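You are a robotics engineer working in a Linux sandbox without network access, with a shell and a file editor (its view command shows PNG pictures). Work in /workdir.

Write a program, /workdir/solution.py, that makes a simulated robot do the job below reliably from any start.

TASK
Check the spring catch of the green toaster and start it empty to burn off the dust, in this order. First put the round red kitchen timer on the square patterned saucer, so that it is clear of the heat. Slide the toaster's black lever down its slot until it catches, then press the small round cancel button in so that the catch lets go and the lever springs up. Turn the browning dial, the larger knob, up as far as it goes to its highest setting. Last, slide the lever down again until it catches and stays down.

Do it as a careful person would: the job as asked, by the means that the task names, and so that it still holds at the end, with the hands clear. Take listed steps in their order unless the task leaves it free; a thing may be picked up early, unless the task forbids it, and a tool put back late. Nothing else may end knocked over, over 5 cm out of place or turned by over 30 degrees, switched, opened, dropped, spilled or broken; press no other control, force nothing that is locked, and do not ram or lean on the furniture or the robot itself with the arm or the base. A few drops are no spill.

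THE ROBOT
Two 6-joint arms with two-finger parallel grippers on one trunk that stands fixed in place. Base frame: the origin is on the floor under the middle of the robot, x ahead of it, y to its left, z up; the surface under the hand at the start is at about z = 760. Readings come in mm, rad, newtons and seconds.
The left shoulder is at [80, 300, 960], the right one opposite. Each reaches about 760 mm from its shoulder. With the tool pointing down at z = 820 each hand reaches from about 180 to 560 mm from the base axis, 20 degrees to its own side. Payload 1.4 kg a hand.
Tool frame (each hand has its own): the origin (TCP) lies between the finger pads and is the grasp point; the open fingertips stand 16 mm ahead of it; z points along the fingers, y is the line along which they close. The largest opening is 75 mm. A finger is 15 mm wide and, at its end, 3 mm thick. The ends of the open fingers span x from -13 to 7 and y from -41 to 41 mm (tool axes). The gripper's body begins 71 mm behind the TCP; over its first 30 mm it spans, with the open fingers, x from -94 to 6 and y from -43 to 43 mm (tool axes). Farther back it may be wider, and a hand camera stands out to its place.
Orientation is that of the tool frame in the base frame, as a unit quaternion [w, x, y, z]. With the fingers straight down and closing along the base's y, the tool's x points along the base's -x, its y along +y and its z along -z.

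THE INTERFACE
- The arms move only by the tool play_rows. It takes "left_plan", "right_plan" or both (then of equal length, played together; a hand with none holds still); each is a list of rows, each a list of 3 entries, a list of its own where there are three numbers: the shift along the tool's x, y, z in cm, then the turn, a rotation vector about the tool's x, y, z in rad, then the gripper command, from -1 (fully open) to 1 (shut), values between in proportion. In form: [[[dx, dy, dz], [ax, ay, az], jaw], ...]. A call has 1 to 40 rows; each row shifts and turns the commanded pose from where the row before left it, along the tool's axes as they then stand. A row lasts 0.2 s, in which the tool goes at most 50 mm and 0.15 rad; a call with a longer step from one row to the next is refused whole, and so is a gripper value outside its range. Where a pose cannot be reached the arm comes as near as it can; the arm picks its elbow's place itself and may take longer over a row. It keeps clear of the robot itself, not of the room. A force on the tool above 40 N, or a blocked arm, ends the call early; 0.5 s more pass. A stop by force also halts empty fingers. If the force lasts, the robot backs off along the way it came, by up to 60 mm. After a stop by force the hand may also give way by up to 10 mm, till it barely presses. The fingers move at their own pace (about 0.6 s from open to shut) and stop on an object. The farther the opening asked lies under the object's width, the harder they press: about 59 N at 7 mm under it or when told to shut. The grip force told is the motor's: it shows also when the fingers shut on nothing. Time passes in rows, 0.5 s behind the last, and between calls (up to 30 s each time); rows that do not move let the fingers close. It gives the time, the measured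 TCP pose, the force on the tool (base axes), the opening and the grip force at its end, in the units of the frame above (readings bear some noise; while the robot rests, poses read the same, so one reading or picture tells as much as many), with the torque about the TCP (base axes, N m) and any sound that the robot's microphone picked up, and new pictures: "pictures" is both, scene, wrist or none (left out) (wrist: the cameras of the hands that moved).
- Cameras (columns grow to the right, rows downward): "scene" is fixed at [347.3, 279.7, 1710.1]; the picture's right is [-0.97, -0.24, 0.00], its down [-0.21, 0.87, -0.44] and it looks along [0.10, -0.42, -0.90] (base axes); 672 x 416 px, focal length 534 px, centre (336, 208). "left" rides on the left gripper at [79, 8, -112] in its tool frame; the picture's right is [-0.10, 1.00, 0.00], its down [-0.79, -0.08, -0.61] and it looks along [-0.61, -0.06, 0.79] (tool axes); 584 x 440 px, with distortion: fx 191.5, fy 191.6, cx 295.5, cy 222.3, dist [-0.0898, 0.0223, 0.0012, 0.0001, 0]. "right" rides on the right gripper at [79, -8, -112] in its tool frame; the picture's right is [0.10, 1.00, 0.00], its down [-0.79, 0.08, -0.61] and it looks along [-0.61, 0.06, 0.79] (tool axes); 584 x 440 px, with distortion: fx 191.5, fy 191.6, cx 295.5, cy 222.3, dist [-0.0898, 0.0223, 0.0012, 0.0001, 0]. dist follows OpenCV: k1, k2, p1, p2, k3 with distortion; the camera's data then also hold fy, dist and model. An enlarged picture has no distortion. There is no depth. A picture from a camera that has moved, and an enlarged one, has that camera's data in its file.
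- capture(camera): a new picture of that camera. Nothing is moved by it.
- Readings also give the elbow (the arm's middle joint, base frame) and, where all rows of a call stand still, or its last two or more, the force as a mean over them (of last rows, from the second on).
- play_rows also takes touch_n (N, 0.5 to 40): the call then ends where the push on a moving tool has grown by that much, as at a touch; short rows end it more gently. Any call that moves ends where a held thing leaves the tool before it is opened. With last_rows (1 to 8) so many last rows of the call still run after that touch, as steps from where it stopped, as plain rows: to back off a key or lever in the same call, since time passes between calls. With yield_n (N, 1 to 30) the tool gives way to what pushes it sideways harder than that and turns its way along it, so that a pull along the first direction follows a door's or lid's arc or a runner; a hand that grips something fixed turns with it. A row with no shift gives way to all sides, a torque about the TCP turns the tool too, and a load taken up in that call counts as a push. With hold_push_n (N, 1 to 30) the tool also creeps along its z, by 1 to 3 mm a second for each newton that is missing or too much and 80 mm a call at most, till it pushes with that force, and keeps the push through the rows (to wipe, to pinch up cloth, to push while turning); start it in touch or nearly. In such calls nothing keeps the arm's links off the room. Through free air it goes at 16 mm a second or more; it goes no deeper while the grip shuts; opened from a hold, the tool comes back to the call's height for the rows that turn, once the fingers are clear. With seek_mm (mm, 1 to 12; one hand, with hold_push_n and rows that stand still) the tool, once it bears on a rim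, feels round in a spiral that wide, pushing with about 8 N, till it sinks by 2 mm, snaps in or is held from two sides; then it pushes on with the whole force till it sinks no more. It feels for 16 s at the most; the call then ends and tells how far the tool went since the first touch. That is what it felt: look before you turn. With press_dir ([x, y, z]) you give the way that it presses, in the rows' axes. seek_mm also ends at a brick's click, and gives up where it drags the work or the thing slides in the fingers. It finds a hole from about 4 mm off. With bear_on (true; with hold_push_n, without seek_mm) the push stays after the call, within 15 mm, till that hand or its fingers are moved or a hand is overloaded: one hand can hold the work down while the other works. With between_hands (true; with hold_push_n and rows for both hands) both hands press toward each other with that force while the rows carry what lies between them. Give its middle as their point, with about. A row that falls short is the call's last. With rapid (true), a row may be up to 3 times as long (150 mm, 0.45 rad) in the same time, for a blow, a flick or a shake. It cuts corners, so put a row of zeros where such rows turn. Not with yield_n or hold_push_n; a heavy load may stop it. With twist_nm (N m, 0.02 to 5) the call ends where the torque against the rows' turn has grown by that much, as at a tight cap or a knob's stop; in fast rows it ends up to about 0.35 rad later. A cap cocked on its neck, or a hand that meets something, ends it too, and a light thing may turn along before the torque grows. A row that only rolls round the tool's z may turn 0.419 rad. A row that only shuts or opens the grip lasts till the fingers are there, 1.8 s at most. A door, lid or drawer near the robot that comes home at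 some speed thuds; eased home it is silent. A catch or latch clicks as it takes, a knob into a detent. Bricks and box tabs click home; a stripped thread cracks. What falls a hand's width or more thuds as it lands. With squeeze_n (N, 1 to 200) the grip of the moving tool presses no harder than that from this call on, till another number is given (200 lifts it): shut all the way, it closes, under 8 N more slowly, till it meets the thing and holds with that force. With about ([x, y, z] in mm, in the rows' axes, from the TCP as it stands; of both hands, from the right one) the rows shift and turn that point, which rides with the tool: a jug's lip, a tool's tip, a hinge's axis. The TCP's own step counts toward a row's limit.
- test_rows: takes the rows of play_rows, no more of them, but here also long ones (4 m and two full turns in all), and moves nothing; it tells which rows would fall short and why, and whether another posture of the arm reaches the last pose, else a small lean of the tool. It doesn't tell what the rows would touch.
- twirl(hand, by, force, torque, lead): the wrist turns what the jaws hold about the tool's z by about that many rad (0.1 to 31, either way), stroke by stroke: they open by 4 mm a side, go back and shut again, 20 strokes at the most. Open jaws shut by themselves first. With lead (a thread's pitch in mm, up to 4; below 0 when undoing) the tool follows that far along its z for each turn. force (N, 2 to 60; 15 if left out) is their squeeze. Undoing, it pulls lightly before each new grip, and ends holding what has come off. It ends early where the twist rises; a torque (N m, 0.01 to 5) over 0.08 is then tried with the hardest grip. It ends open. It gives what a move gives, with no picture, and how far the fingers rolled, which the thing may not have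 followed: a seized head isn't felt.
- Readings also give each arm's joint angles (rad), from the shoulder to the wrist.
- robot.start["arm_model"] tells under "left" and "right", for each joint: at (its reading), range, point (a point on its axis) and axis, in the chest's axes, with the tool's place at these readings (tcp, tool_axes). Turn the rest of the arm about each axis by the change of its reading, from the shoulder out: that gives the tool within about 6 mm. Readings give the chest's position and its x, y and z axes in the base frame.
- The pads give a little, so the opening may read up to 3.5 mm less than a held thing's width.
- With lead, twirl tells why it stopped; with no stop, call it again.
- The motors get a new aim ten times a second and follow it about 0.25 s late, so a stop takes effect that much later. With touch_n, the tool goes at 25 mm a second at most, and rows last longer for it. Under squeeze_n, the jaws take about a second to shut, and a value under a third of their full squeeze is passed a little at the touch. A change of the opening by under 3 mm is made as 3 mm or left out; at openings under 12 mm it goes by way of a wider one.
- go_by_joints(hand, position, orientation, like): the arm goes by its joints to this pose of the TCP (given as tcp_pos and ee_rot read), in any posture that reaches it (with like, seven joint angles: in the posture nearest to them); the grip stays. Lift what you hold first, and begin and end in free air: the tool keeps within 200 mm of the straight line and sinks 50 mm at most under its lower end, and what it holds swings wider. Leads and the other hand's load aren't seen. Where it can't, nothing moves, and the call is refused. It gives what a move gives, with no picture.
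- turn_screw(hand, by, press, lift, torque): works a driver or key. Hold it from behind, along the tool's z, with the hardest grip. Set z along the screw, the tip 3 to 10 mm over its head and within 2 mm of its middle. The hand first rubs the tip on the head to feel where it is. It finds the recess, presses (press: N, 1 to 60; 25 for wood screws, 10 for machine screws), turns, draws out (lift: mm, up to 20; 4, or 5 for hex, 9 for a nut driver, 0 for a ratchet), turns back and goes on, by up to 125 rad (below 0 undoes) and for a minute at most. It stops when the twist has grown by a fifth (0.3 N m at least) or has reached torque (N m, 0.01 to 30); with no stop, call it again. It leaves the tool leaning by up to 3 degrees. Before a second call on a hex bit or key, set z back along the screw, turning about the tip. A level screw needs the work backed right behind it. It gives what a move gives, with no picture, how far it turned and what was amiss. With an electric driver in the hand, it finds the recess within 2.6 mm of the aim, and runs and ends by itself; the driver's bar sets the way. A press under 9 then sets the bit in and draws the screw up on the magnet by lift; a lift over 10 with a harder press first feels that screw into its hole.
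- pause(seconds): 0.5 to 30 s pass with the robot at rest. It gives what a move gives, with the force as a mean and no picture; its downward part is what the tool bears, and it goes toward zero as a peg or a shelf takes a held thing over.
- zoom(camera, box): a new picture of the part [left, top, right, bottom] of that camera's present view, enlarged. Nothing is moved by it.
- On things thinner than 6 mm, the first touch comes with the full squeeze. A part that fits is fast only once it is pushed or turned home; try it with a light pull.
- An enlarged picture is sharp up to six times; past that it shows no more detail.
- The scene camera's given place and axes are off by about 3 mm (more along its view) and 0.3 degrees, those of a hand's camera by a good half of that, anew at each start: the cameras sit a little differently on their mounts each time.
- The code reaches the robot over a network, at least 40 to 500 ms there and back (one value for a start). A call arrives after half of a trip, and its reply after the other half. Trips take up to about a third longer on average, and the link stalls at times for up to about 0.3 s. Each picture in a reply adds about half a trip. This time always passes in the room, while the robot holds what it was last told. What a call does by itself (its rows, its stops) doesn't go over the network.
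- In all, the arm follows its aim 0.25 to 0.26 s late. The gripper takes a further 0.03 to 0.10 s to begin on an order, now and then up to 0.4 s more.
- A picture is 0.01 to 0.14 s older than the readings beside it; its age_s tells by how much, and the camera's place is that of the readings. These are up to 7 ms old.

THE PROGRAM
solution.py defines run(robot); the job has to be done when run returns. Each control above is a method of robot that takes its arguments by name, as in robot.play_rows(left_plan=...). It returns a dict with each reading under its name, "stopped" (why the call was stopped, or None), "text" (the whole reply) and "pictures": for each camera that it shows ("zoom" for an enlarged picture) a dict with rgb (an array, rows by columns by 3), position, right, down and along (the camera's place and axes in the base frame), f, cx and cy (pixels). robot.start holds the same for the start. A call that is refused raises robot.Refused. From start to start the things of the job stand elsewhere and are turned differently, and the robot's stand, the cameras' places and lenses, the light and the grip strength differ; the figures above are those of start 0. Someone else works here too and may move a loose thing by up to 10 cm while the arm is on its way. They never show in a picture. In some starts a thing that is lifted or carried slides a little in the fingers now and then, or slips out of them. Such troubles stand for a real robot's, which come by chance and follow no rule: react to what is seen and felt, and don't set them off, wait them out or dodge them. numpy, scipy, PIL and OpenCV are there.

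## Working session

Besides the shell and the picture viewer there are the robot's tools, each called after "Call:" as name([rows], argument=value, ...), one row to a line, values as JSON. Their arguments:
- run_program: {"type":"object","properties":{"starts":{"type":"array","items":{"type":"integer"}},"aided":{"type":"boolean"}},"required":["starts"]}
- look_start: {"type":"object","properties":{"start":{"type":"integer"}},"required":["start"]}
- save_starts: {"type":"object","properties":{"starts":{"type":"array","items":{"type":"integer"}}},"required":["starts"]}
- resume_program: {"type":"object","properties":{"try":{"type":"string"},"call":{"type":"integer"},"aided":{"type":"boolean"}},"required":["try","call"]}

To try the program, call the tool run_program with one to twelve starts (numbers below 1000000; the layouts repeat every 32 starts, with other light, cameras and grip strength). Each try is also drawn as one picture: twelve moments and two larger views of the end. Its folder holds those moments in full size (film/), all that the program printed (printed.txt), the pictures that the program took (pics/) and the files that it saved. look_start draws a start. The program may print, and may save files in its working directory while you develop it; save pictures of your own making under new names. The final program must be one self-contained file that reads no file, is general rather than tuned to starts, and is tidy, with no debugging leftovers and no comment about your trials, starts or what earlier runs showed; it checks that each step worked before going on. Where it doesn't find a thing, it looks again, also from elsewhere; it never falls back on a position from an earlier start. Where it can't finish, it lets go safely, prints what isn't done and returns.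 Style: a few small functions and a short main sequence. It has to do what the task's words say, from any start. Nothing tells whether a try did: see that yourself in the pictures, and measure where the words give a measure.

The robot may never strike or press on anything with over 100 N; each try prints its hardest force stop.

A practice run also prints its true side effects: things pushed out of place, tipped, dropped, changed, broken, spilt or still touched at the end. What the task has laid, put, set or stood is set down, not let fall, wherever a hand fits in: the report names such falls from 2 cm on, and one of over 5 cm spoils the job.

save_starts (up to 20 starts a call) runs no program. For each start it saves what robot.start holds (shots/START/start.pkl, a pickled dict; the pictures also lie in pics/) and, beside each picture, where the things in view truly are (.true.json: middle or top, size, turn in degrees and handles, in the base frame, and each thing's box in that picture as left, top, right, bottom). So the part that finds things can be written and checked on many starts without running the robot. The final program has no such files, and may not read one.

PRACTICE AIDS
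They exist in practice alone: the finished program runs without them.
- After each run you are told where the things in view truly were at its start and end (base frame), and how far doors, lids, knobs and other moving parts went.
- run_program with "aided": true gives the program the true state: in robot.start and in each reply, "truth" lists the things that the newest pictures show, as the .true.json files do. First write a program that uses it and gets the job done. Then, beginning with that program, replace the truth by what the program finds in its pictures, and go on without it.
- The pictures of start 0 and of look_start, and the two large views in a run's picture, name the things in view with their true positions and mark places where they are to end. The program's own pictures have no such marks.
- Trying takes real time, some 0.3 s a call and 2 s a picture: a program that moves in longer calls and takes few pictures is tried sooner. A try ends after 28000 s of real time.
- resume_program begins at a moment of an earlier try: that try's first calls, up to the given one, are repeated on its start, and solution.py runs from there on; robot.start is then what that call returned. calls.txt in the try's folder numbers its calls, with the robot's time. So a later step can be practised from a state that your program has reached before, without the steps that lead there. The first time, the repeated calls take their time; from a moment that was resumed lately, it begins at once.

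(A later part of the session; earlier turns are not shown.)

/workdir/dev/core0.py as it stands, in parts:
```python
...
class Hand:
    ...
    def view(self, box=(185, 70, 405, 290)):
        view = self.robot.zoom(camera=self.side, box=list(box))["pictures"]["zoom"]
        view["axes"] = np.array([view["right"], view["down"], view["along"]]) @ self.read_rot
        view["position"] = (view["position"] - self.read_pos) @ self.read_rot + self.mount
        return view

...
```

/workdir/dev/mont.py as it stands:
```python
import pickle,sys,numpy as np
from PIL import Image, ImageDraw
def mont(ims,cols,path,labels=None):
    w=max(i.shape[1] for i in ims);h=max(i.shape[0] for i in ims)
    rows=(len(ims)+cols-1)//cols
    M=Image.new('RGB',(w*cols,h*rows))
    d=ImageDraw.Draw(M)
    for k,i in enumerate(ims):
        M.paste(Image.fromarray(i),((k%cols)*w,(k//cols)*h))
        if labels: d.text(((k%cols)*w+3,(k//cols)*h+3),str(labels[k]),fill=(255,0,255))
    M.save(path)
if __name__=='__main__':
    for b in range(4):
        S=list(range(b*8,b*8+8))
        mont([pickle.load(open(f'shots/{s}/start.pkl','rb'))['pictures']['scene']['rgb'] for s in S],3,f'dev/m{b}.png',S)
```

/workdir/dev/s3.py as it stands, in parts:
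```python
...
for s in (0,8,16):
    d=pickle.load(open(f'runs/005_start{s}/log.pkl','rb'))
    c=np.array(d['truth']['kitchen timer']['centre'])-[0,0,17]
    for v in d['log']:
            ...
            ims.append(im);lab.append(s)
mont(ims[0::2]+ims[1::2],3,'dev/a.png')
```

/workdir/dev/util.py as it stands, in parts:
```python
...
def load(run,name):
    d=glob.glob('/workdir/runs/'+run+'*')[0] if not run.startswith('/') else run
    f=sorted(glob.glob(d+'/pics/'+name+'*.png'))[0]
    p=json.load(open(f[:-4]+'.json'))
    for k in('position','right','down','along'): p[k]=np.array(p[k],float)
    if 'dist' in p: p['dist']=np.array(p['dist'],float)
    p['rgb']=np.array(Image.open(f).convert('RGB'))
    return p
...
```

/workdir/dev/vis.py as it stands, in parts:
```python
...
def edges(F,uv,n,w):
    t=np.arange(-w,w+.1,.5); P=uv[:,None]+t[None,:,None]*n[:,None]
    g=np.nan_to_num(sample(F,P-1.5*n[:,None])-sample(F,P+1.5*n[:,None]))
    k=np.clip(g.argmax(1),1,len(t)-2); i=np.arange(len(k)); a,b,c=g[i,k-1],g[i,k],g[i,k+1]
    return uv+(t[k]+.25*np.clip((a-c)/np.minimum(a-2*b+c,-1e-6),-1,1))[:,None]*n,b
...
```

```bash
cd /workdir && cat > dev/p1_vision.py <<'EOF'
"""Put the kitchen timer on the saucer, test the toaster's catch and start it at full browning.

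Lengths are in mm and angles in degrees. The scene camera finds things to about a centimetre;
before each contact the hand's own camera corrects where the hand stands relative to the thing.
"""
from collections import namedtuple

import cv2
import numpy as np
from scipy.optimize import least_squares
from scipy.spatial.transform import Rotation

X, Y, Z = np.eye(3)
TABLE = 760.0
TOASTER_HEIGHT, SAUCER_FLOOR, SAUCER_RIM = 190.0, 7.0, 16.0

# Points of the fingertips in the tool frame. The camera rides on the side of the chin.
TCP, NOSE, CHIN = np.zeros(3), np.array([-5.0, 0, 16]), np.array([4.5, 0, 16])

# The toaster's frame stands on the table under the middle of its control face, x pointing into it.
DIAL, BUTTON, LEVER = np.array([0, -30.0, 38]), np.array([0, 30.0, 38]), np.array([-15.0, 0, 163])
DIAL_HEIGHT, DIAL_STOP, LEVER_TRAVEL = 10.5, 250, 76


class Unfinished(Exception):
    """A step could not be done."""


# ---------------------------------------------------------------- geometry and shapes

def turn(degrees):
    """Rotation matrix of a rotation vector."""
    return Rotation.from_rotvec(degrees, degrees=True).as_matrix()


def aim(yaw, pitch):
    """Tool axes with the fingers closing level and pointing `pitch` below the horizontal."""
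    return turn(yaw * Z) @ turn((pitch + 90) * Y)


class Frame(namedtuple("Frame", "origin axes")):
    def __call__(self, points):
        return points @ self.axes.T + self.origin

    def local(self, points):
        return (points - self.origin) @ self.axes


def block(xs, ys, zs):
    return np.array([[x, y, z] for x in xs for y in ys for z in zs], float)


def arc(radius, z, first=0, last=360):
    angles = np.radians(np.linspace(first, last, 33))
    return np.column_stack([radius * np.cos(angles), radius * np.sin(angles), np.full(33, z)])


def knob(at, radius, height):
    return at + np.vstack([arc(radius, 0), arc(radius, height - 1), arc(radius - 1, height)]) @ turn(-90 * Y).T


# An edge is a curve, or with `solid` the outline of a convex body as far as `solid(points)` holds.
# `colour` weighs how the logarithms of red, green and blue inside it exceed those outside.
Edge = namedtuple("Edge", "points colour solid", defaults=[None])
ANY, DARK, LIGHT, WHITE, NOT_GREEN = np.array([[0, 0, 0], [-1, 0, 0], [0, 1, 0], [0, 0, 1], [1, -1.5, 0]])


def whole(points):
    return np.ones(len(points), bool)


HANDLE = np.vstack([block([-22, -6], [-16.5, 16.5], [154, 161]), block([-24, -6], [-14.5, 14.5], [152.5, 162.5])])
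PANEL = {"dial": Edge(knob(DIAL, 11.2, DIAL_HEIGHT), NOT_GREEN, whole),
         "button": Edge(knob(BUTTON, 6.2, 4), NOT_GREEN, whole),
         "slot": Edge(block([-0.5], [-3.5, 3.5], [72.5, 165]), NOT_GREEN, lambda p: p[:, 2] < 145),
         "plinth": Edge(block([-1], [45, -14], [17]), NOT_GREEN),
         "lever up": Edge(HANDLE, NOT_GREEN, whole),
         "lever down": Edge(HANDLE - LEVER_TRAVEL * Z, NOT_GREEN, whole)}
TIMER = {"scale bottom": Edge(arc(31, 35.5, 105, 255), LIGHT),
         "scale top": Edge(arc(31, 48, 255, 105), LIGHT),
         "left": Edge(block([-5.5], [30.5], [3, 48]), ANY),
         "right": Edge(block([-5.5], [-30.5], [3, 48]), ANY)}
SAUCER = {"rim": Edge(np.vstack([corner + arc(9, SAUCER_RIM) for corner in block([-53.5, 53.5], [-53.5, 53.5], [0])]),
                      WHITE, whole)}


# ---------------------------------------------------------------- pictures

class View:
    """A picture as logarithms of its colours, which hardly depend on exposure, with its camera."""

    def __init__(self, picture):
        self.image = np.log(cv2.GaussianBlur(picture["rgb"].astype(np.float32), (0, 0), 1.0) + 8)
        self.camera = Frame(np.array(picture["position"]), np.array([picture[k] for k in ("right", "down", "along")]).T)
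        self.focal, self.centre = picture["f"], np.array([picture["cx"], picture["cy"]]) - 0.5

    def project(self, points):
        local = self.camera.local(points)
        return local[..., :2] / np.maximum(local[..., 2:], 1) * self.focal + self.centre

    def colours(self, pixels):
        """Colours at a two-dimensional array of pixels, NaN where nothing is seen."""
        return cv2.remap(self.image, pixels.astype(np.float32), None, cv2.INTER_LINEAR, borderValue=[np.nan] * 3)

    def hide(self, points):
        cv2.fillConvexPoly(self.image, cv2.convexHull(self.project(points).astype(np.int32)), [np.nan] * 3)

    def contrast(self, pixels, normals, colours):
        step = self.colours(pixels - normals) - self.colours(pixels + normals)
        return np.where(colours.any(1), (step * colours).sum(2), abs(step).mean(2))

    def trace(self, shape, place):
        """Points along a shape's edges, with their normals in the picture, colours and edge numbers."""
        traces = []
        for number, edge in enumerate(shape.values()):
            points, pixels = edge.points, self.project(place(edge.points))
            if edge.solid:
                hull = cv2.convexHull(pixels.astype(np.float32), returnPoints=False).ravel()
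                points, pixels = points[np.r_[hull, hull[0]]], pixels[np.r_[hull, hull[0]]]
            sides = np.diff(pixels, axis=0)
            length = np.r_[0, np.cumsum(np.linalg.norm(sides, axis=1))]
            at = np.linspace(0, length[-1], int(np.clip(length[-1] / 3, 8, 200)))[1:-1]
            sides = sides[np.searchsorted(length, at) - 1]
            normals = sides[:, ::-1] * [1, -1] / np.linalg.norm(sides, axis=1)[:, None]
            points = np.column_stack([np.interp(at, length, coordinate) for coordinate in points.T])
            keep = (edge.solid or whole)(points)
            traces.append((points[keep], normals[keep], np.tile(edge.colour, (keep.sum(), 1)), np.full(keep.sum(), number)))
        return [np.concatenate(column) for column in zip(*traces)]

    def fit(self, shape, place, spread, search):
        """Parameters x, expected within `spread`, at which place(x, points) lays a shape on the picture's edges.

        Looks up to `search` pixels around. Also tells what share of each edge was found.
        """
        x = np.zeros(len(spread))
        points, normals, colours, _ = self.trace(shape, lambda p: place(x, p))
        pixels = self.project(place(x, points))
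        middles = pixels.mean(0) + np.mgrid[-search:search + 1:3, -search:search + 1:3].reshape(2, -1, 1).transpose(1, 2, 0)
        best = -np.inf
        for warp in [scale * turn(roll * Z)[:2, :2] for scale in (1, 0.93, 1.07) for roll in (0, -4, 4)]:
            tries = (pixels - pixels.mean(0)) @ warp + middles
            scores = np.nan_to_num(self.contrast(tries, 4 * normals, colours)).clip(-0.4, 0.4).sum(1)
            if scores.max() > best:
                best, found = scores.max(), tries[scores.argmax()]
        for window in (9, 5, 3, 2):
            probes = found + np.arange(-window, window + 0.1, 0.25)[:, None, None] * normals
            steps = np.nan_to_num(self.contrast(probes, 1.5 * normals, colours))
            found, clear = probes[steps.argmax(0), np.arange(len(points))], steps.max(0) > 0.12

            def misfit(x):
                off = ((self.project(place(x, points)) - found) * normals).sum(1)[clear]
                return np.r_[0.7 * np.arcsinh(off / 0.7), x / spread]

            x = least_squares(misfit, x).x
            points, normals, colours, numbers = self.trace(shape, lambda p: place(x, p))
            found = self.project(place(x, points))
        steps = self.contrast(found[None], 2 * normals, colours)[0]
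        hits, seen = (np.bincount(numbers, count, len(shape)) for count in (steps > 0.12, ~np.isnan(steps)))
        return x, dict(zip(shape, hits / np.maximum(seen, 10)))

    def match(self, colour, level, depth, yaws):
        """Best score and frame of a flat figure at a height that has a colour inside and lacks it outside.

        `depth(x, y)` is how far a point lies inside the figure; `colour(r, g, b)` is positive for that colour.
        """
        grid = np.mgrid[200:950:2, -550:550:2, level:level + 1].transpose(1, 2, 3, 0)[:, :, 0]
        plan = np.nan_to_num(np.clip(10 * colour(*cv2.split(self.colours(self.project(grid)))), -1, 1))
        around = np.mgrid[-130:131:2, -130:131:2].transpose(1, 2, 0)
        matches = []
        for yaw in yaws:
            inset = depth(*cv2.split(around @ turn(yaw * Z)[:2, :2]))
            inside, outside = abs(inset - 6) < 6, abs(inset + 6) < 6
            scores = cv2.filter2D(plan, -1, inside / inside.sum() - outside / outside.sum(), borderType=cv2.BORDER_CONSTANT)
            matches.append((scores.max() / 2, Frame(grid.reshape(-1, 3)[scores.argmax()], turn(yaw * Z))))
        return max(matches, key=lambda match: match[0])


def find_toaster(view):
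    """The toaster, by the steel slot plate within its green top. Its controls are on the end nearer the robot."""
    score, plate = view.match(lambda r, g, b: np.minimum(g - r - 0.1, g - b + 0.08), TABLE + TOASTER_HEIGHT,
                              lambda x, y: np.maximum(abs(x) - 92, abs(y) - 52), range(-90, 90, 2))
    LOG('toaster', score, plate.origin)
    return Frame(plate(np.array([-135, 0, -TOASTER_HEIGHT])), plate.axes) if score > 0.3 else None


def find_saucer(view):
    """The saucer, by its white square rim."""
    score, rim = view.match(lambda r, g, b: np.minimum(0.38 - abs(r - b), b - 4.5), TABLE + SAUCER_RIM,
                            lambda x, y: 62 - np.maximum(abs(x), abs(y)), range(-45, 45, 3))
    LOG('saucer', score, rim.origin)
    return Frame(rim.origin - SAUCER_RIM * Z, rim.axes) if score > 0.6 else None


def find_timer(view):
    """The foot of the timer, by its round red cap, whose size tells whether it is on the toaster or below."""
    cap = 52
    score, top = max((view.match(lambda r, g, b: r - np.maximum(g, b) - 0.8, level + cap, lambda x, y: 31 - np.hypot(x, y), [0])
                      for level in (TABLE + TOASTER_HEIGHT, TABLE)), key=lambda match: match[0])
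    LOG('timer', score, top.origin)
    return top.origin - cap * Z if score > 0.65 else None
EOF
cat > dev/s4.py <<'EOF'
import sys,time,pickle,json; sys.path.insert(0,'dev')
import numpy as np
np.set_printoptions(precision=1,suppress=True,linewidth=200)
def LOG(*a): pass
exec(open('dev/p1_vision.py').read())
from mont import mont
def overlay(v,pic,shape,place,k=2,half=130):
    p,n,c,num=v.trace(shape,place); u=v.project(place(p)); m=u.mean(0)
    M=np.array([[k,0,half*k-k*m[0]],[0,k,half*k-k*m[1]]],float)
    im=cv2.warpAffine(pic['rgb'],M,(int(2*half*k),int(2*half*k)),flags=cv2.INTER_CUBIC)
    for a in u@M[:,:2].T+M[:,2]: cv2.circle(im,tuple(np.round(a).astype(int)),1,(0,255,255),-1)
    return im
def rezoom(p,f=508):
    k=f/p['f']; q=dict(p); q['rgb']=cv2.resize(p['rgb'],None,fx=k,fy=k,interpolation=cv2.INTER_CUBIC); q['f']=f; q['cx']=p['cx']*k; q['cy']=p['cy']*k; return q
if __name__=='__main__':
  ims=[];lab=[]
  for s in (0,3,7,8,11,14,16,24):
    d=pickle.load(open(f'runs/005_start{s}/log.pkl','rb'))
    c=np.array(d['truth']['kitchen timer']['centre'])-[0,0,17]
    for p in d['log']:
        if p['tag'].startswith('timer'):
            p=rezoom(p); v=View(p); t0=time.time()
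            w=c-v.camera.origin; fr=Frame(c,turn(np.degrees(np.arctan2(w[1],w[0]))*Z)); tcp=np.array(p['tcp'])
            place=lambda x,q:(fr(q)-tcp-x[:3])@turn(x[3:])+tcp
            x,sup=v.fit(TIMER,place,np.repeat([12,3.],3),75)
            print(s,p['tag'],p['side'],x[:3]@fr.axes,x[3:]@fr.axes,np.array(list(sup.values()))*100,round(time.time()-t0,1))
            ims.append(overlay(v,p,TIMER,lambda q:place(x,q),1.2,110));lab.append(s)
  mont(ims,8,'dev/a.png',lab)
EOF
python3 dev/s4.py
```

```text
0 timer_far right [ -2.3  -0.  -15.7] [3.3 6.4 0.2] [ 0.  82.5 75.  72.4] 0.3
0 timer_near right [-3.8 -0.1  3.9] [2.1 5.  0.1] [  0.  100.   73.5  85.3] 0.2
0 timer_far left [ 10.3   4.7 -19.5] [-0.3  2.3  0.3] [95.2 31.  93.5 64.5] 0.2
0 timer_near left [-5.8  3.4 -5.4] [0.1 2.1 0.6] [98.   4.  97.3 88.9] 0.3
3 timer_far right [ -1.2   0.7 -10.8] [2.1 3.  0.2] [ 5.  85.  86.2 86.2] 0.2
3 timer_near right [-2.6  1.9 -1.2] [1.3 2.8 0.3] [100.    4.2  91.4  97.1] 0.2
3 timer_far left [ 0.9  1.8 -1.8] [3.3 2.5 0.2] [100.    2.5 100.  100. ] 0.2
3 timer_near left [-2.9  0.2 -3.9] [3.3 1.9 0.3] [100.    2.   94.7  97.3] 0.3
7 timer_far right [  3.4  -2.4 -26. ] [-0.3  5.8 -0.5] [100.   68.3  82.8  69. ] 0.2
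7 timer_near right [ 4.  -2.6  0.6] [-0.1  6.2 -0.3] [  0.  100.   83.3  83.3] 0.2
7 timer_far left [ 29.8   3.2 -20.6] [ 5.3  2.6 -0.2] [89.1 24.4 82.4 67.6] 0.2
7 timer_near left [ 2.   1.8 -6.4] [5.8 3.7 0.2] [100.    3.8  94.9  84.2] 0.3
8 timer_far right [2.1 4.3 1.9] [-1.3  1.6  0.7] [ 2.4 87.8 76.7 70. ] 0.2
8 timer_near right [-14.   13.8 -16. ] [-0.7  5.5  3.2] [100.   97.8  24.2 100. ] 0.3
8 timer_far left [ 0.8 -1.3  8.5] [-0.5  0.7 -0.3] [100.    2.4  93.8 100. ] 0.2
8 timer_near left [-2.2 -2.8  6.4] [-0.5  0.5 -0.1] [100.    3.8  95.   97.5] 0.3
11 timer_far right [-4.2  0.5 -4.2] [ 2.4 -1.   0. ] [100.   52.5  72.4  60. ] 0.2
11 timer_near right [-23.9  23.4 -14.7] [4.4 5.1 0.2] [100.   93.   25.8  64.5] 0.3
11 timer_far left [  1.8 -13.5 -14.2] [ 0.6  7.8 -1.8] [32.5 80.  53.3 37.9] 0.2
11 timer_near left [ 13.8  13.  -13.3] [-1.5  7.8  1.3] [ 0.  92.7 57.5 77.5] 0.3
14 timer_far right [ 1.2 -0.3 -0.3] [-1.2 -0.4 -0.2] [ 7.3 85.4 80.  83.3] 0.2
14 timer_near right [-22.8  16.7 -19.7] [0.2 5.6 1.7] [100.   88.6  29.  100. ] 0.2
14 timer_far left [  1.9   4.7 -26.2] [-3.6  2.5  0.2] [100.   57.5  63.3  86.7] 0.2
14 timer_near left [ -1.2   3.7 -10.8] [-3.6  3.2  0. ] [100.    5.9  83.8  89.2] 0.3
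16 timer_far right [-7.4  4.  -2.3] [ 2.2 -1.6  0.5] [100.   51.3  86.2  69. ] 0.2
16 timer_near right [ -4.2   4.4 -15.9] [2.6 3.1 1.2] [97.9 39.6 85.3 71.4] 0.3
16 timer_far left [-15.4  40.7  -1.6] [-2.2  5.4 -0.3] [ 24.3  83.8  46.4 100. ] 0.2
16 timer_near left [ -1.   10.2 -16.4] [-3.6  5.   0.8] [100.    2.   91.9  89.2] 0.3
24 timer_far right [  1.7  -3.8 -20.1] [ 1.6  4.7 -0.7] [100.   75.   72.4  58.6] 0.2
24 timer_near right [  2.9  -4.  -17. ] [ 2.9  3.1 -0.3] [ 6.  84.  97.2 63.9] 0.2
24 timer_far left [  6.4   6.1 -19.6] [-0.4  2.2  0.1] [100.   31.7 100.   53.3] 0.2
24 timer_near left [ 0.3  4.5 -4.5] [-1.2  2.   0.2] [100.    2.   63.2  97.4] 0.3
```

View /workdir/dev/a.png

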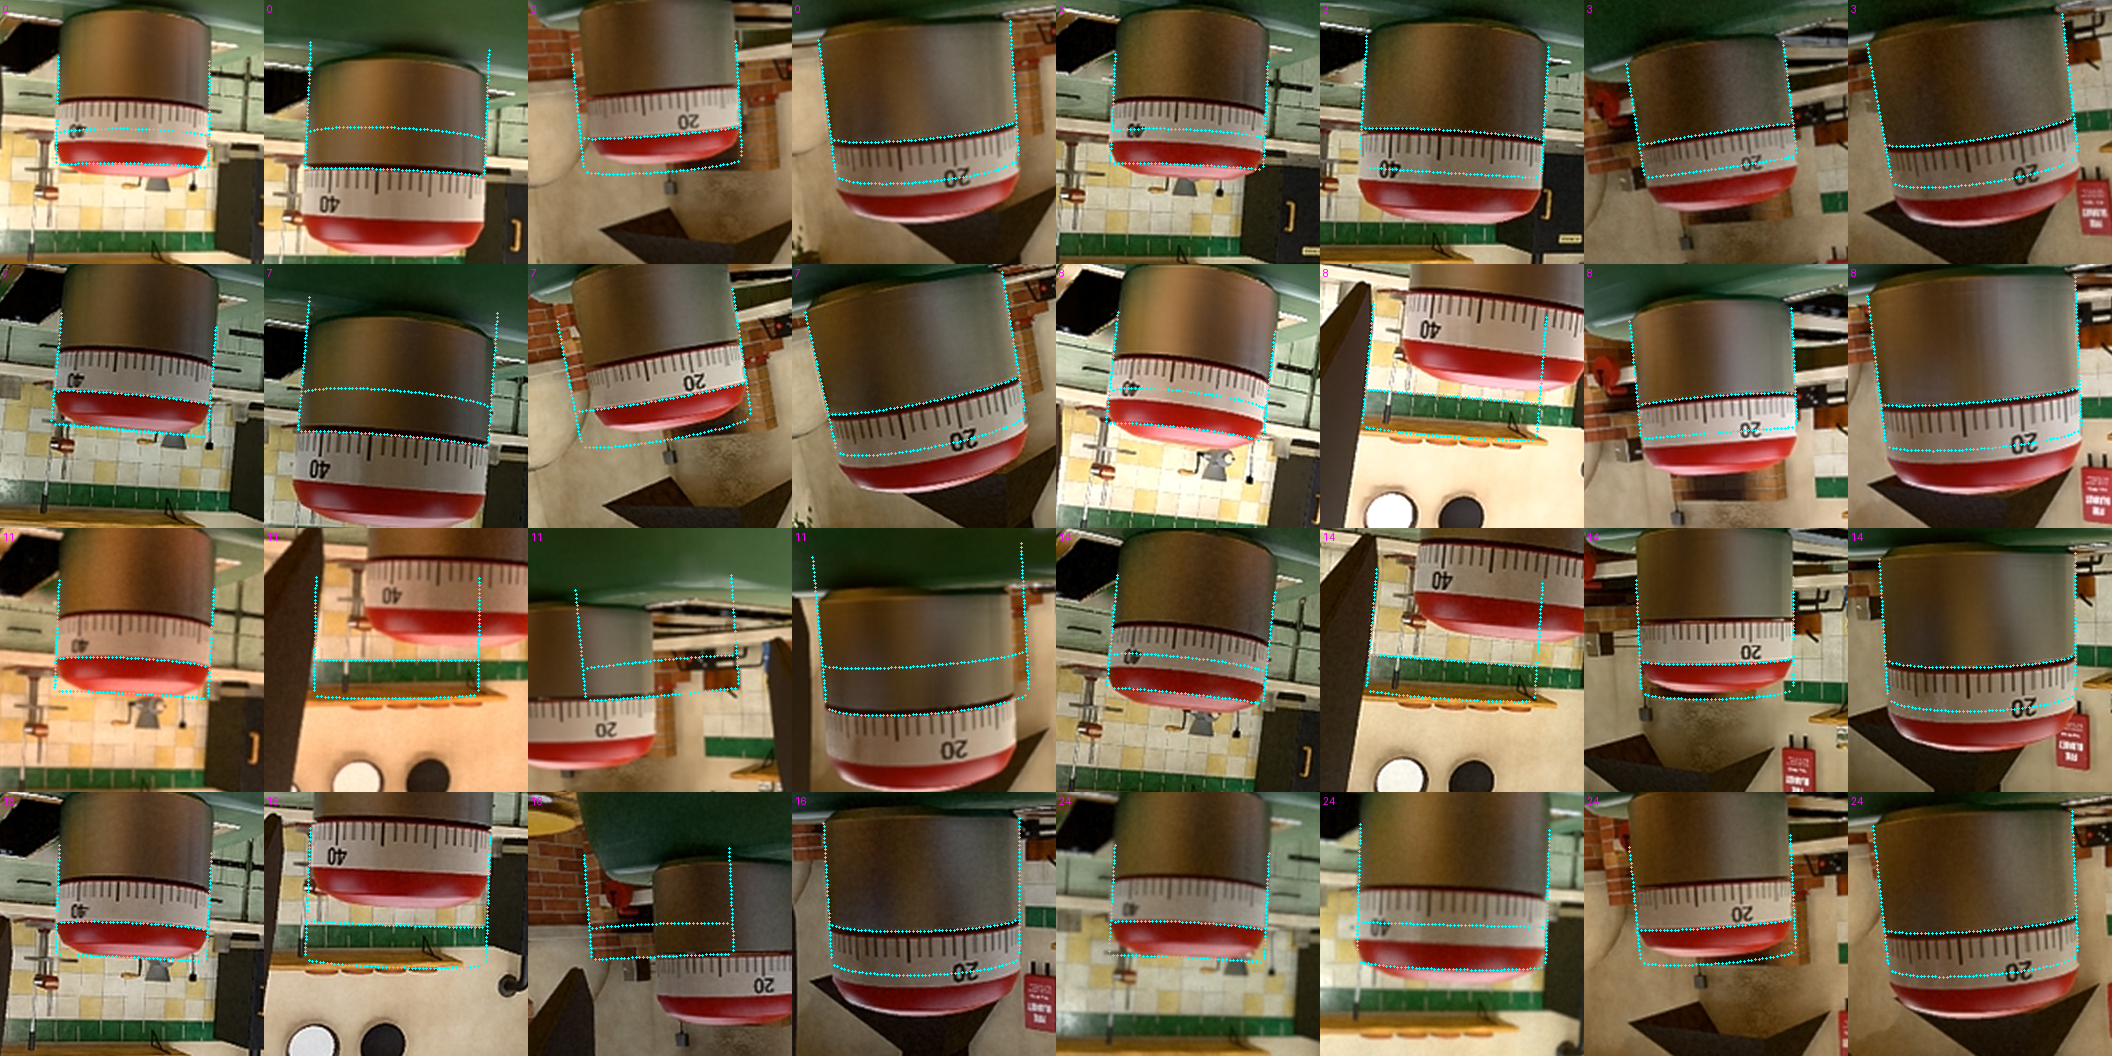

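```bash
cd /workdir && python3 - <<'EOF'
s=open('dev/p1_vision.py').read()
s=s.replace('''Edge(arc(31, 35.5, 105, 255), LIGHT)''','''Edge(arc(31, 35.5, 255, 105), LIGHT)''').replace('''Edge(arc(31, 48, 255, 105), LIGHT)''','''Edge(arc(31, 48, 255, 105), RED)''')
s=s.replace('ANY, DARK, LIGHT, WHITE, NOT_GREEN = np.array([[0, 0, 0], [-1, 0, 0], [0, 1, 0], [0, 0, 1], [1, -1.5, 0]])','ANY, DARK, LIGHT, RED, NOT_GREEN = np.array([[0, 0, 0], [-1, 0, 0], [0, 0, 1], [0.5, -0.5, 0], [1, -1.5, 0]])').replace('WHITE, whole','LIGHT, whole')
open('dev/p1_vision.py','w').write(s)
EOF
python3 dev/s4.py
```

```text
0 timer_far right [-1.1  1.  -8.1] [2.2 5.  0. ] [100.    0.   78.6  93.1] 0.2
0 timer_near right [ 33.3  21.7 -10.5] [  3.2   3.7 -30. ] [94.3 88.7 88.6 94.6] 0.3
0 timer_far left [37.9 35.2 -6. ] [  0.3   2.  -22.1] [95.5 86.4 92.1 69.7] 0.2
0 timer_near left [28.1 23.2 -3.2] [  0.3   0.5 -29.4] [89.3 83.9 89.4 87.2] 0.3
3 timer_far right [ 34.  -25.7  -5. ] [-0.3  4.1 19.3] [91.3 91.1 75.  94.3] 0.2
3 timer_near right [ 27.8 -20.7  -3.7] [ 0.1  4.7 29.7] [ 94.3  92.5 100.   86.4] 0.3
3 timer_far left [38.7 39.5 -2.5] [  4.3   3.4 -26.8] [97.7 90.7 91.9 96.9] 0.2
3 timer_near left [28.4 19.1 -1.7] [  3.8  -0.5 -30. ] [87.7 82.8 87.8 90. ] 0.2
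7 timer_far right [ 42.8 -36.7 -14.2] [-1.9  7.2 27.4] [91.1 91.1 90.3 91.7] 0.2
7 timer_near right [ 32.6 -20.1 -13.7] [-1.8  6.5 27.3] [89.1 90.9 97.4 80.4] 0.2
7 timer_far left [38.6 32.1 -6.7] [  6.7   2.5 -23.5] [97.7 90.9 89.5 78.8] 0.2
7 timer_near left [30.8 17.7 -5.2] [  6.2  -0.1 -28.2] [87.9 84.5 93.9 80.5] 0.2
8 timer_far right [41.2 36.9  6.3] [ -2.5   2.4 -24.7] [91.3 91.1 86.1 84.4] 0.2
8 timer_near right [ 29.9 -18.8   6.7] [-2.8 -0.2 30.4] [92.6 90.6 92.1 91.3] 0.3
8 timer_far left [ 39.7 -39.1   6. ] [-0.8  1.2 26.3] [ 93.2  93.  100.   89.5] 0.2
8 timer_near left [ 27.9 -19.1   6.7] [ 0.3 -1.9 28.2] [88.1 84.7 90.7 86.3] 0.3
11 timer_far right [32.4 35.1  8.6] [  2.5   0.3 -24.9] [90.9 90.9 80.  74.2] 0.2
11 timer_near right [31.7 14.3  9. ] [  2.2   1.2 -19. ] [90.7 90.7 39.5 94.7] 0.2
11 timer_far left [ -5.6 -24.9 -12.8] [-0.4  3.1 -3.1] [77.5 23.1 26.7  3.4] 0.2
11 timer_near left [ 13.7  12.9 -12.2] [-1.9  8.1  1.3] [ 0.  87.3 55.  75. ] 0.2
14 timer_far right [ 40.9 -34.6   6.8] [-1.7  1.7 28.5] [91.3 89.1 90.6 86.8] 0.2
14 timer_near right [ 31.  -19.2   7.3] [-2.   1.5 29.2] [90.9 90.7 97.4 97.8] 0.2
14 timer_far left [39.1 40.7 -8.6] [ -2.3   6.  -25.8] [97.7 93.  83.8 93.8] 0.2
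14 timer_near left [30.5 21.4 -8.8] [ -2.9   2.  -28.8] [87.7 86.  80.9 85. ] 0.3
16 timer_far right [34.4 40.  10.8] [  1.8   0.2 -25.2] [93.2 90.7 85.7 80.6] 0.2
16 timer_near right [30.7 26.2  9.8] [  2.1  -0.3 -27.5] [88.5 90.2 90.7 97.3] 0.2
16 timer_far left [ 39.8  43.8 -16. ] [ -2.4   5.6 -24.5] [95.2 90.5 86.1 75. ] 0.2
16 timer_near left [ 33.   25.5 -14.3] [ -2.5   3.5 -27. ] [87.7 84.5 85.1 87.5] 0.3
24 timer_far right [ 6.1 -3.9 -4.3] [ 1.7  5.3 -0.5] [100.    0.   96.6  86.7] 0.2
24 timer_near right [ 39.7 -20.2  -8.9] [ 0.5  4.7 30.9] [91.2 87.5 97.4 66.7] 0.2
24 timer_far left [43.1 40.3 -5.6] [ -0.3   2.3 -26.3] [97.7 90.9 89.5 78.8] 0.2
24 timer_near left [33.  20.9 -2.8] [ -0.8   0.2 -29.3] [87.9 82.8 63.3 92.7] 0.2
```

View /workdir/dev/a.png

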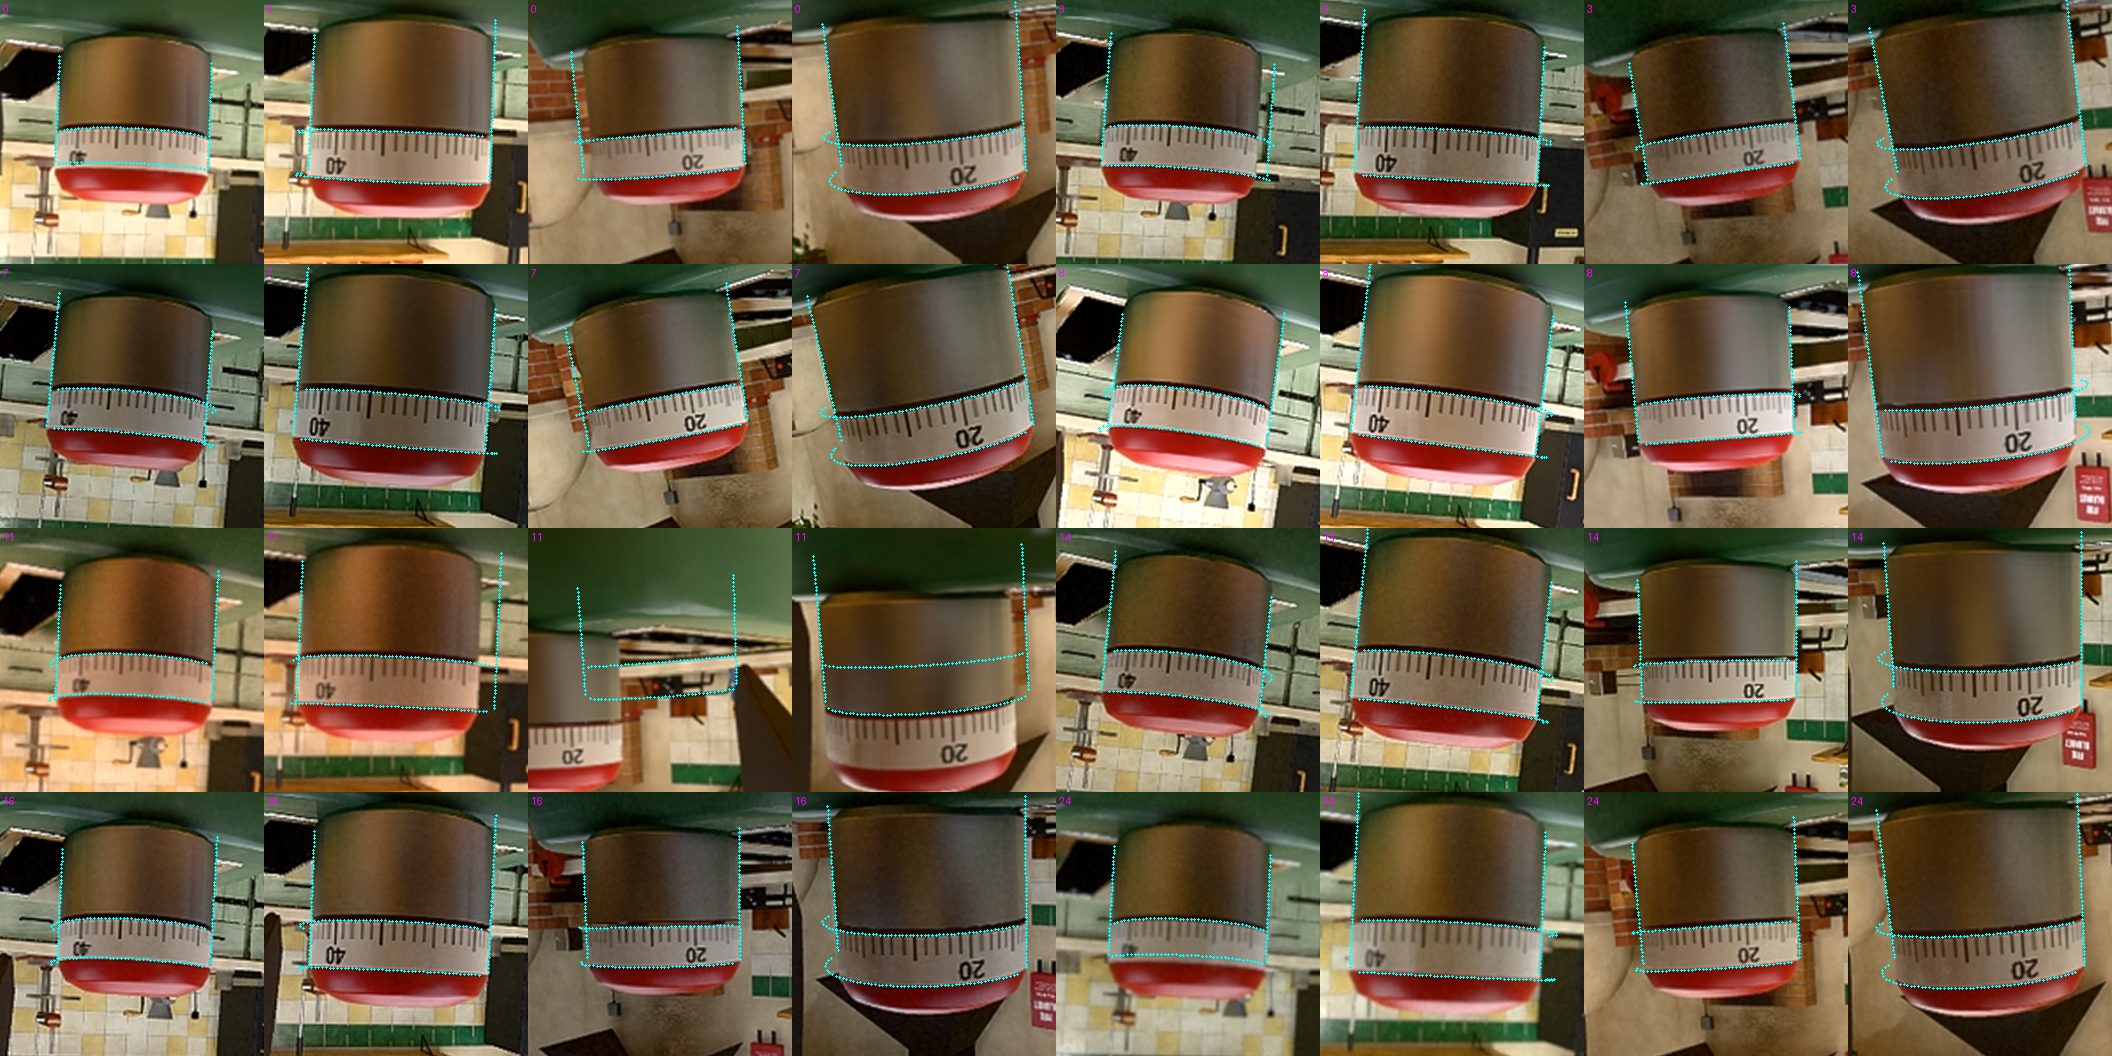

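```bash
cd /workdir && cat > dev/s5.py <<'EOF'
import sys; sys.path.insert(0,'dev')
from s4 import *
H=[]
for s in (0,3,7,8,11,14,16,24):
    d=pickle.load(open(f'runs/005_start{s}/log.pkl','rb'))
    c=np.array(d['truth']['kitchen timer']['centre'])-[0,0,17]
    for p in d['log']:
        if p['tag'].startswith('timer'):
            p=rezoom(p); v=View(p); t0=time.time()
            w=c-v.camera.origin; fr=Frame(c,turn(np.degrees(np.arctan2(w[1],w[0]))*Z)); tcp=np.array(p['tcp'])
            place=lambda x,q:(fr(q+np.outer(q[:,2]>47.9,Z)*(2+x[6]))-tcp-x[:3])@turn(x[3:6])+tcp
            x,sup=v.fit(TIMER,place,np.array([12,12,12,3,3,.1,2]),135)
            print(s,p['tag'],p['side'],x[:3]@fr.axes,x[3:6]@fr.axes,round(x[6]+14.5,1),np.array(list(sup.values()))*100,round(time.time()-t0,1))
EOF
python3 dev/s5.py
```

```text
0 timer_far right [-1.9  1.1 -8.1] [1.8 4.9 0. ] 15.1 [100.  100.   83.3  93.5] 0.7
0 timer_near right [-2.7  0.1 -8.7] [2.1 4.9 0. ] 15.1 [100.  100.   94.4  91.9] 0.7
0 timer_far left [-4.5  3.4 -4.8] [0.  2.6 0. ] 15.2 [100.  100.   96.9  81.2] 0.6
0 timer_near left [-6.   4.1 -6.8] [0.3 2.1 0. ] 15.1 [100.  100.  100.   89.5] 0.7
3 timer_far right [ 0.2  1.8 -0.9] [1.  3.2 0. ] 15.0 [100.  100.   93.5  83.9] 0.5
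3 timer_near right [-2.3  2.2 -2.4] [1.3 3.2 0. ] 15.0 [100.  100.   91.9  89.2] 0.7
3 timer_far left [ 0.9  2.1 -3.4] [3.4 2.5 0. ] 15.0 [100. 100. 100. 100.] 0.6
3 timer_near left [-3.   0.5 -5.2] [3.7 2.1 0. ] 15.1 [100.  100.   95.   97.4] 0.8
7 timer_far right [  5.4  -3.1 -10.9] [-0.4  6.1 -0. ] 15.0 [100.  100.   83.9  90.3] 0.6
7 timer_near right [  4.8  -3.  -12.1] [-0.1  6.1 -0. ] 14.8 [100.  100.  100.   82.1] 0.7
7 timer_far left [ 4.3 -0.4 -5.8] [ 5.7  3.6 -0. ] 14.9 [100.  100.   97.   90.6] 0.6
7 timer_near left [ 2.   1.9 -8.2] [6.  3.4 0. ] 14.8 [100. 100. 100.  85.] 0.8
8 timer_far right [3.3 6.9 9.9] [-2.9  0.4  0. ] 15.0 [100.  100.   87.5  84.4] 0.6
8 timer_near right [1.8 4.6 8.7] [-2.8  0.1  0. ] 15.0 [100.  100.   92.1  92.1] 0.7
8 timer_far left [ 0.8 -1.9  6.4] [-0.5  0.2 -0. ] 15.0 [100. 100. 100. 100.] 0.6
8 timer_near left [-2.6 -3.   4.2] [-0.1 -0.4 -0. ] 14.9 [100.   98.1 100.   97.6] 0.8
11 timer_far right [-0.9  0.5 12.4] [2.5 0.2 0. ] 15.3 [100.  100.   87.5  75. ] 0.6
11 timer_near right [-3.2  2.5 11.3] [2.4 0.4 0. ] 15.3 [100.  100.   94.4  81.1] 0.7
11 timer_far left [  3.4  16.1 -26.5] [-2.6  7.8  0. ] 15.1 [ 97.5 100.  100.   74.2] 0.6
11 timer_near left [  2.3  16.8 -28.4] [-2.4  7.5  0. ] 15.0 [100.   96.2  94.9  78.9] 0.7
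14 timer_far right [ 3.4 -0.3 11.1] [-1.5  0.8  0. ] 15.0 [100.  100.   87.5  78.1] 0.6
14 timer_near right [1.9 1.5 9.7] [-1.5  0.2  0. ] 14.9 [100.  100.   92.1  97.4] 0.7
14 timer_far left [ 2.2  5.1 -9.1] [-3.6  4.1  0. ] 14.9 [100.  100.   90.6  90.6] 0.6
14 timer_near left [ -1.1   3.8 -12.1] [-3.4  3.5  0. ] 14.8 [100.   96.1  79.5  87.2] 0.8
16 timer_far right [-5.2  5.3 13.9] [ 1.9 -0.7  0. ] 15.0 [100.  100.   90.3  77.4] 0.6
16 timer_near right [-6.   5.7 11.9] [ 2.1 -0.8  0. ] 14.9 [100.  100.   94.4  97.3] 0.7
16 timer_far left [  1.6  10.2 -16.6] [-3.7  4.6  0. ] 14.8 [100.  100.   87.1  80.6] 0.6
16 timer_near left [ -0.6  11.1 -17.9] [-3.2  4.9  0. ] 14.9 [100.   96.1  97.4  87.2] 0.8
24 timer_far right [ 6.1 -4.7 -4.7] [ 1.6  5.  -0. ] 15.6 [100.  100.   90.3  81.2] 0.6
24 timer_near right [ 3.5 -4.  -6.5] [ 1.7  4.5 -0. ] 15.5 [100.  100.   97.4  69.2] 0.7
24 timer_far left [ 5.1  6.7 -4.4] [-0.9  2.5  0. ] 14.9 [100.  100.   97.   78.8] 0.6
24 timer_near left [ 0.4  4.6 -5.9] [-0.8  2.2  0. ] 15.0 [100.  100.   62.5  97.5] 0.8
```

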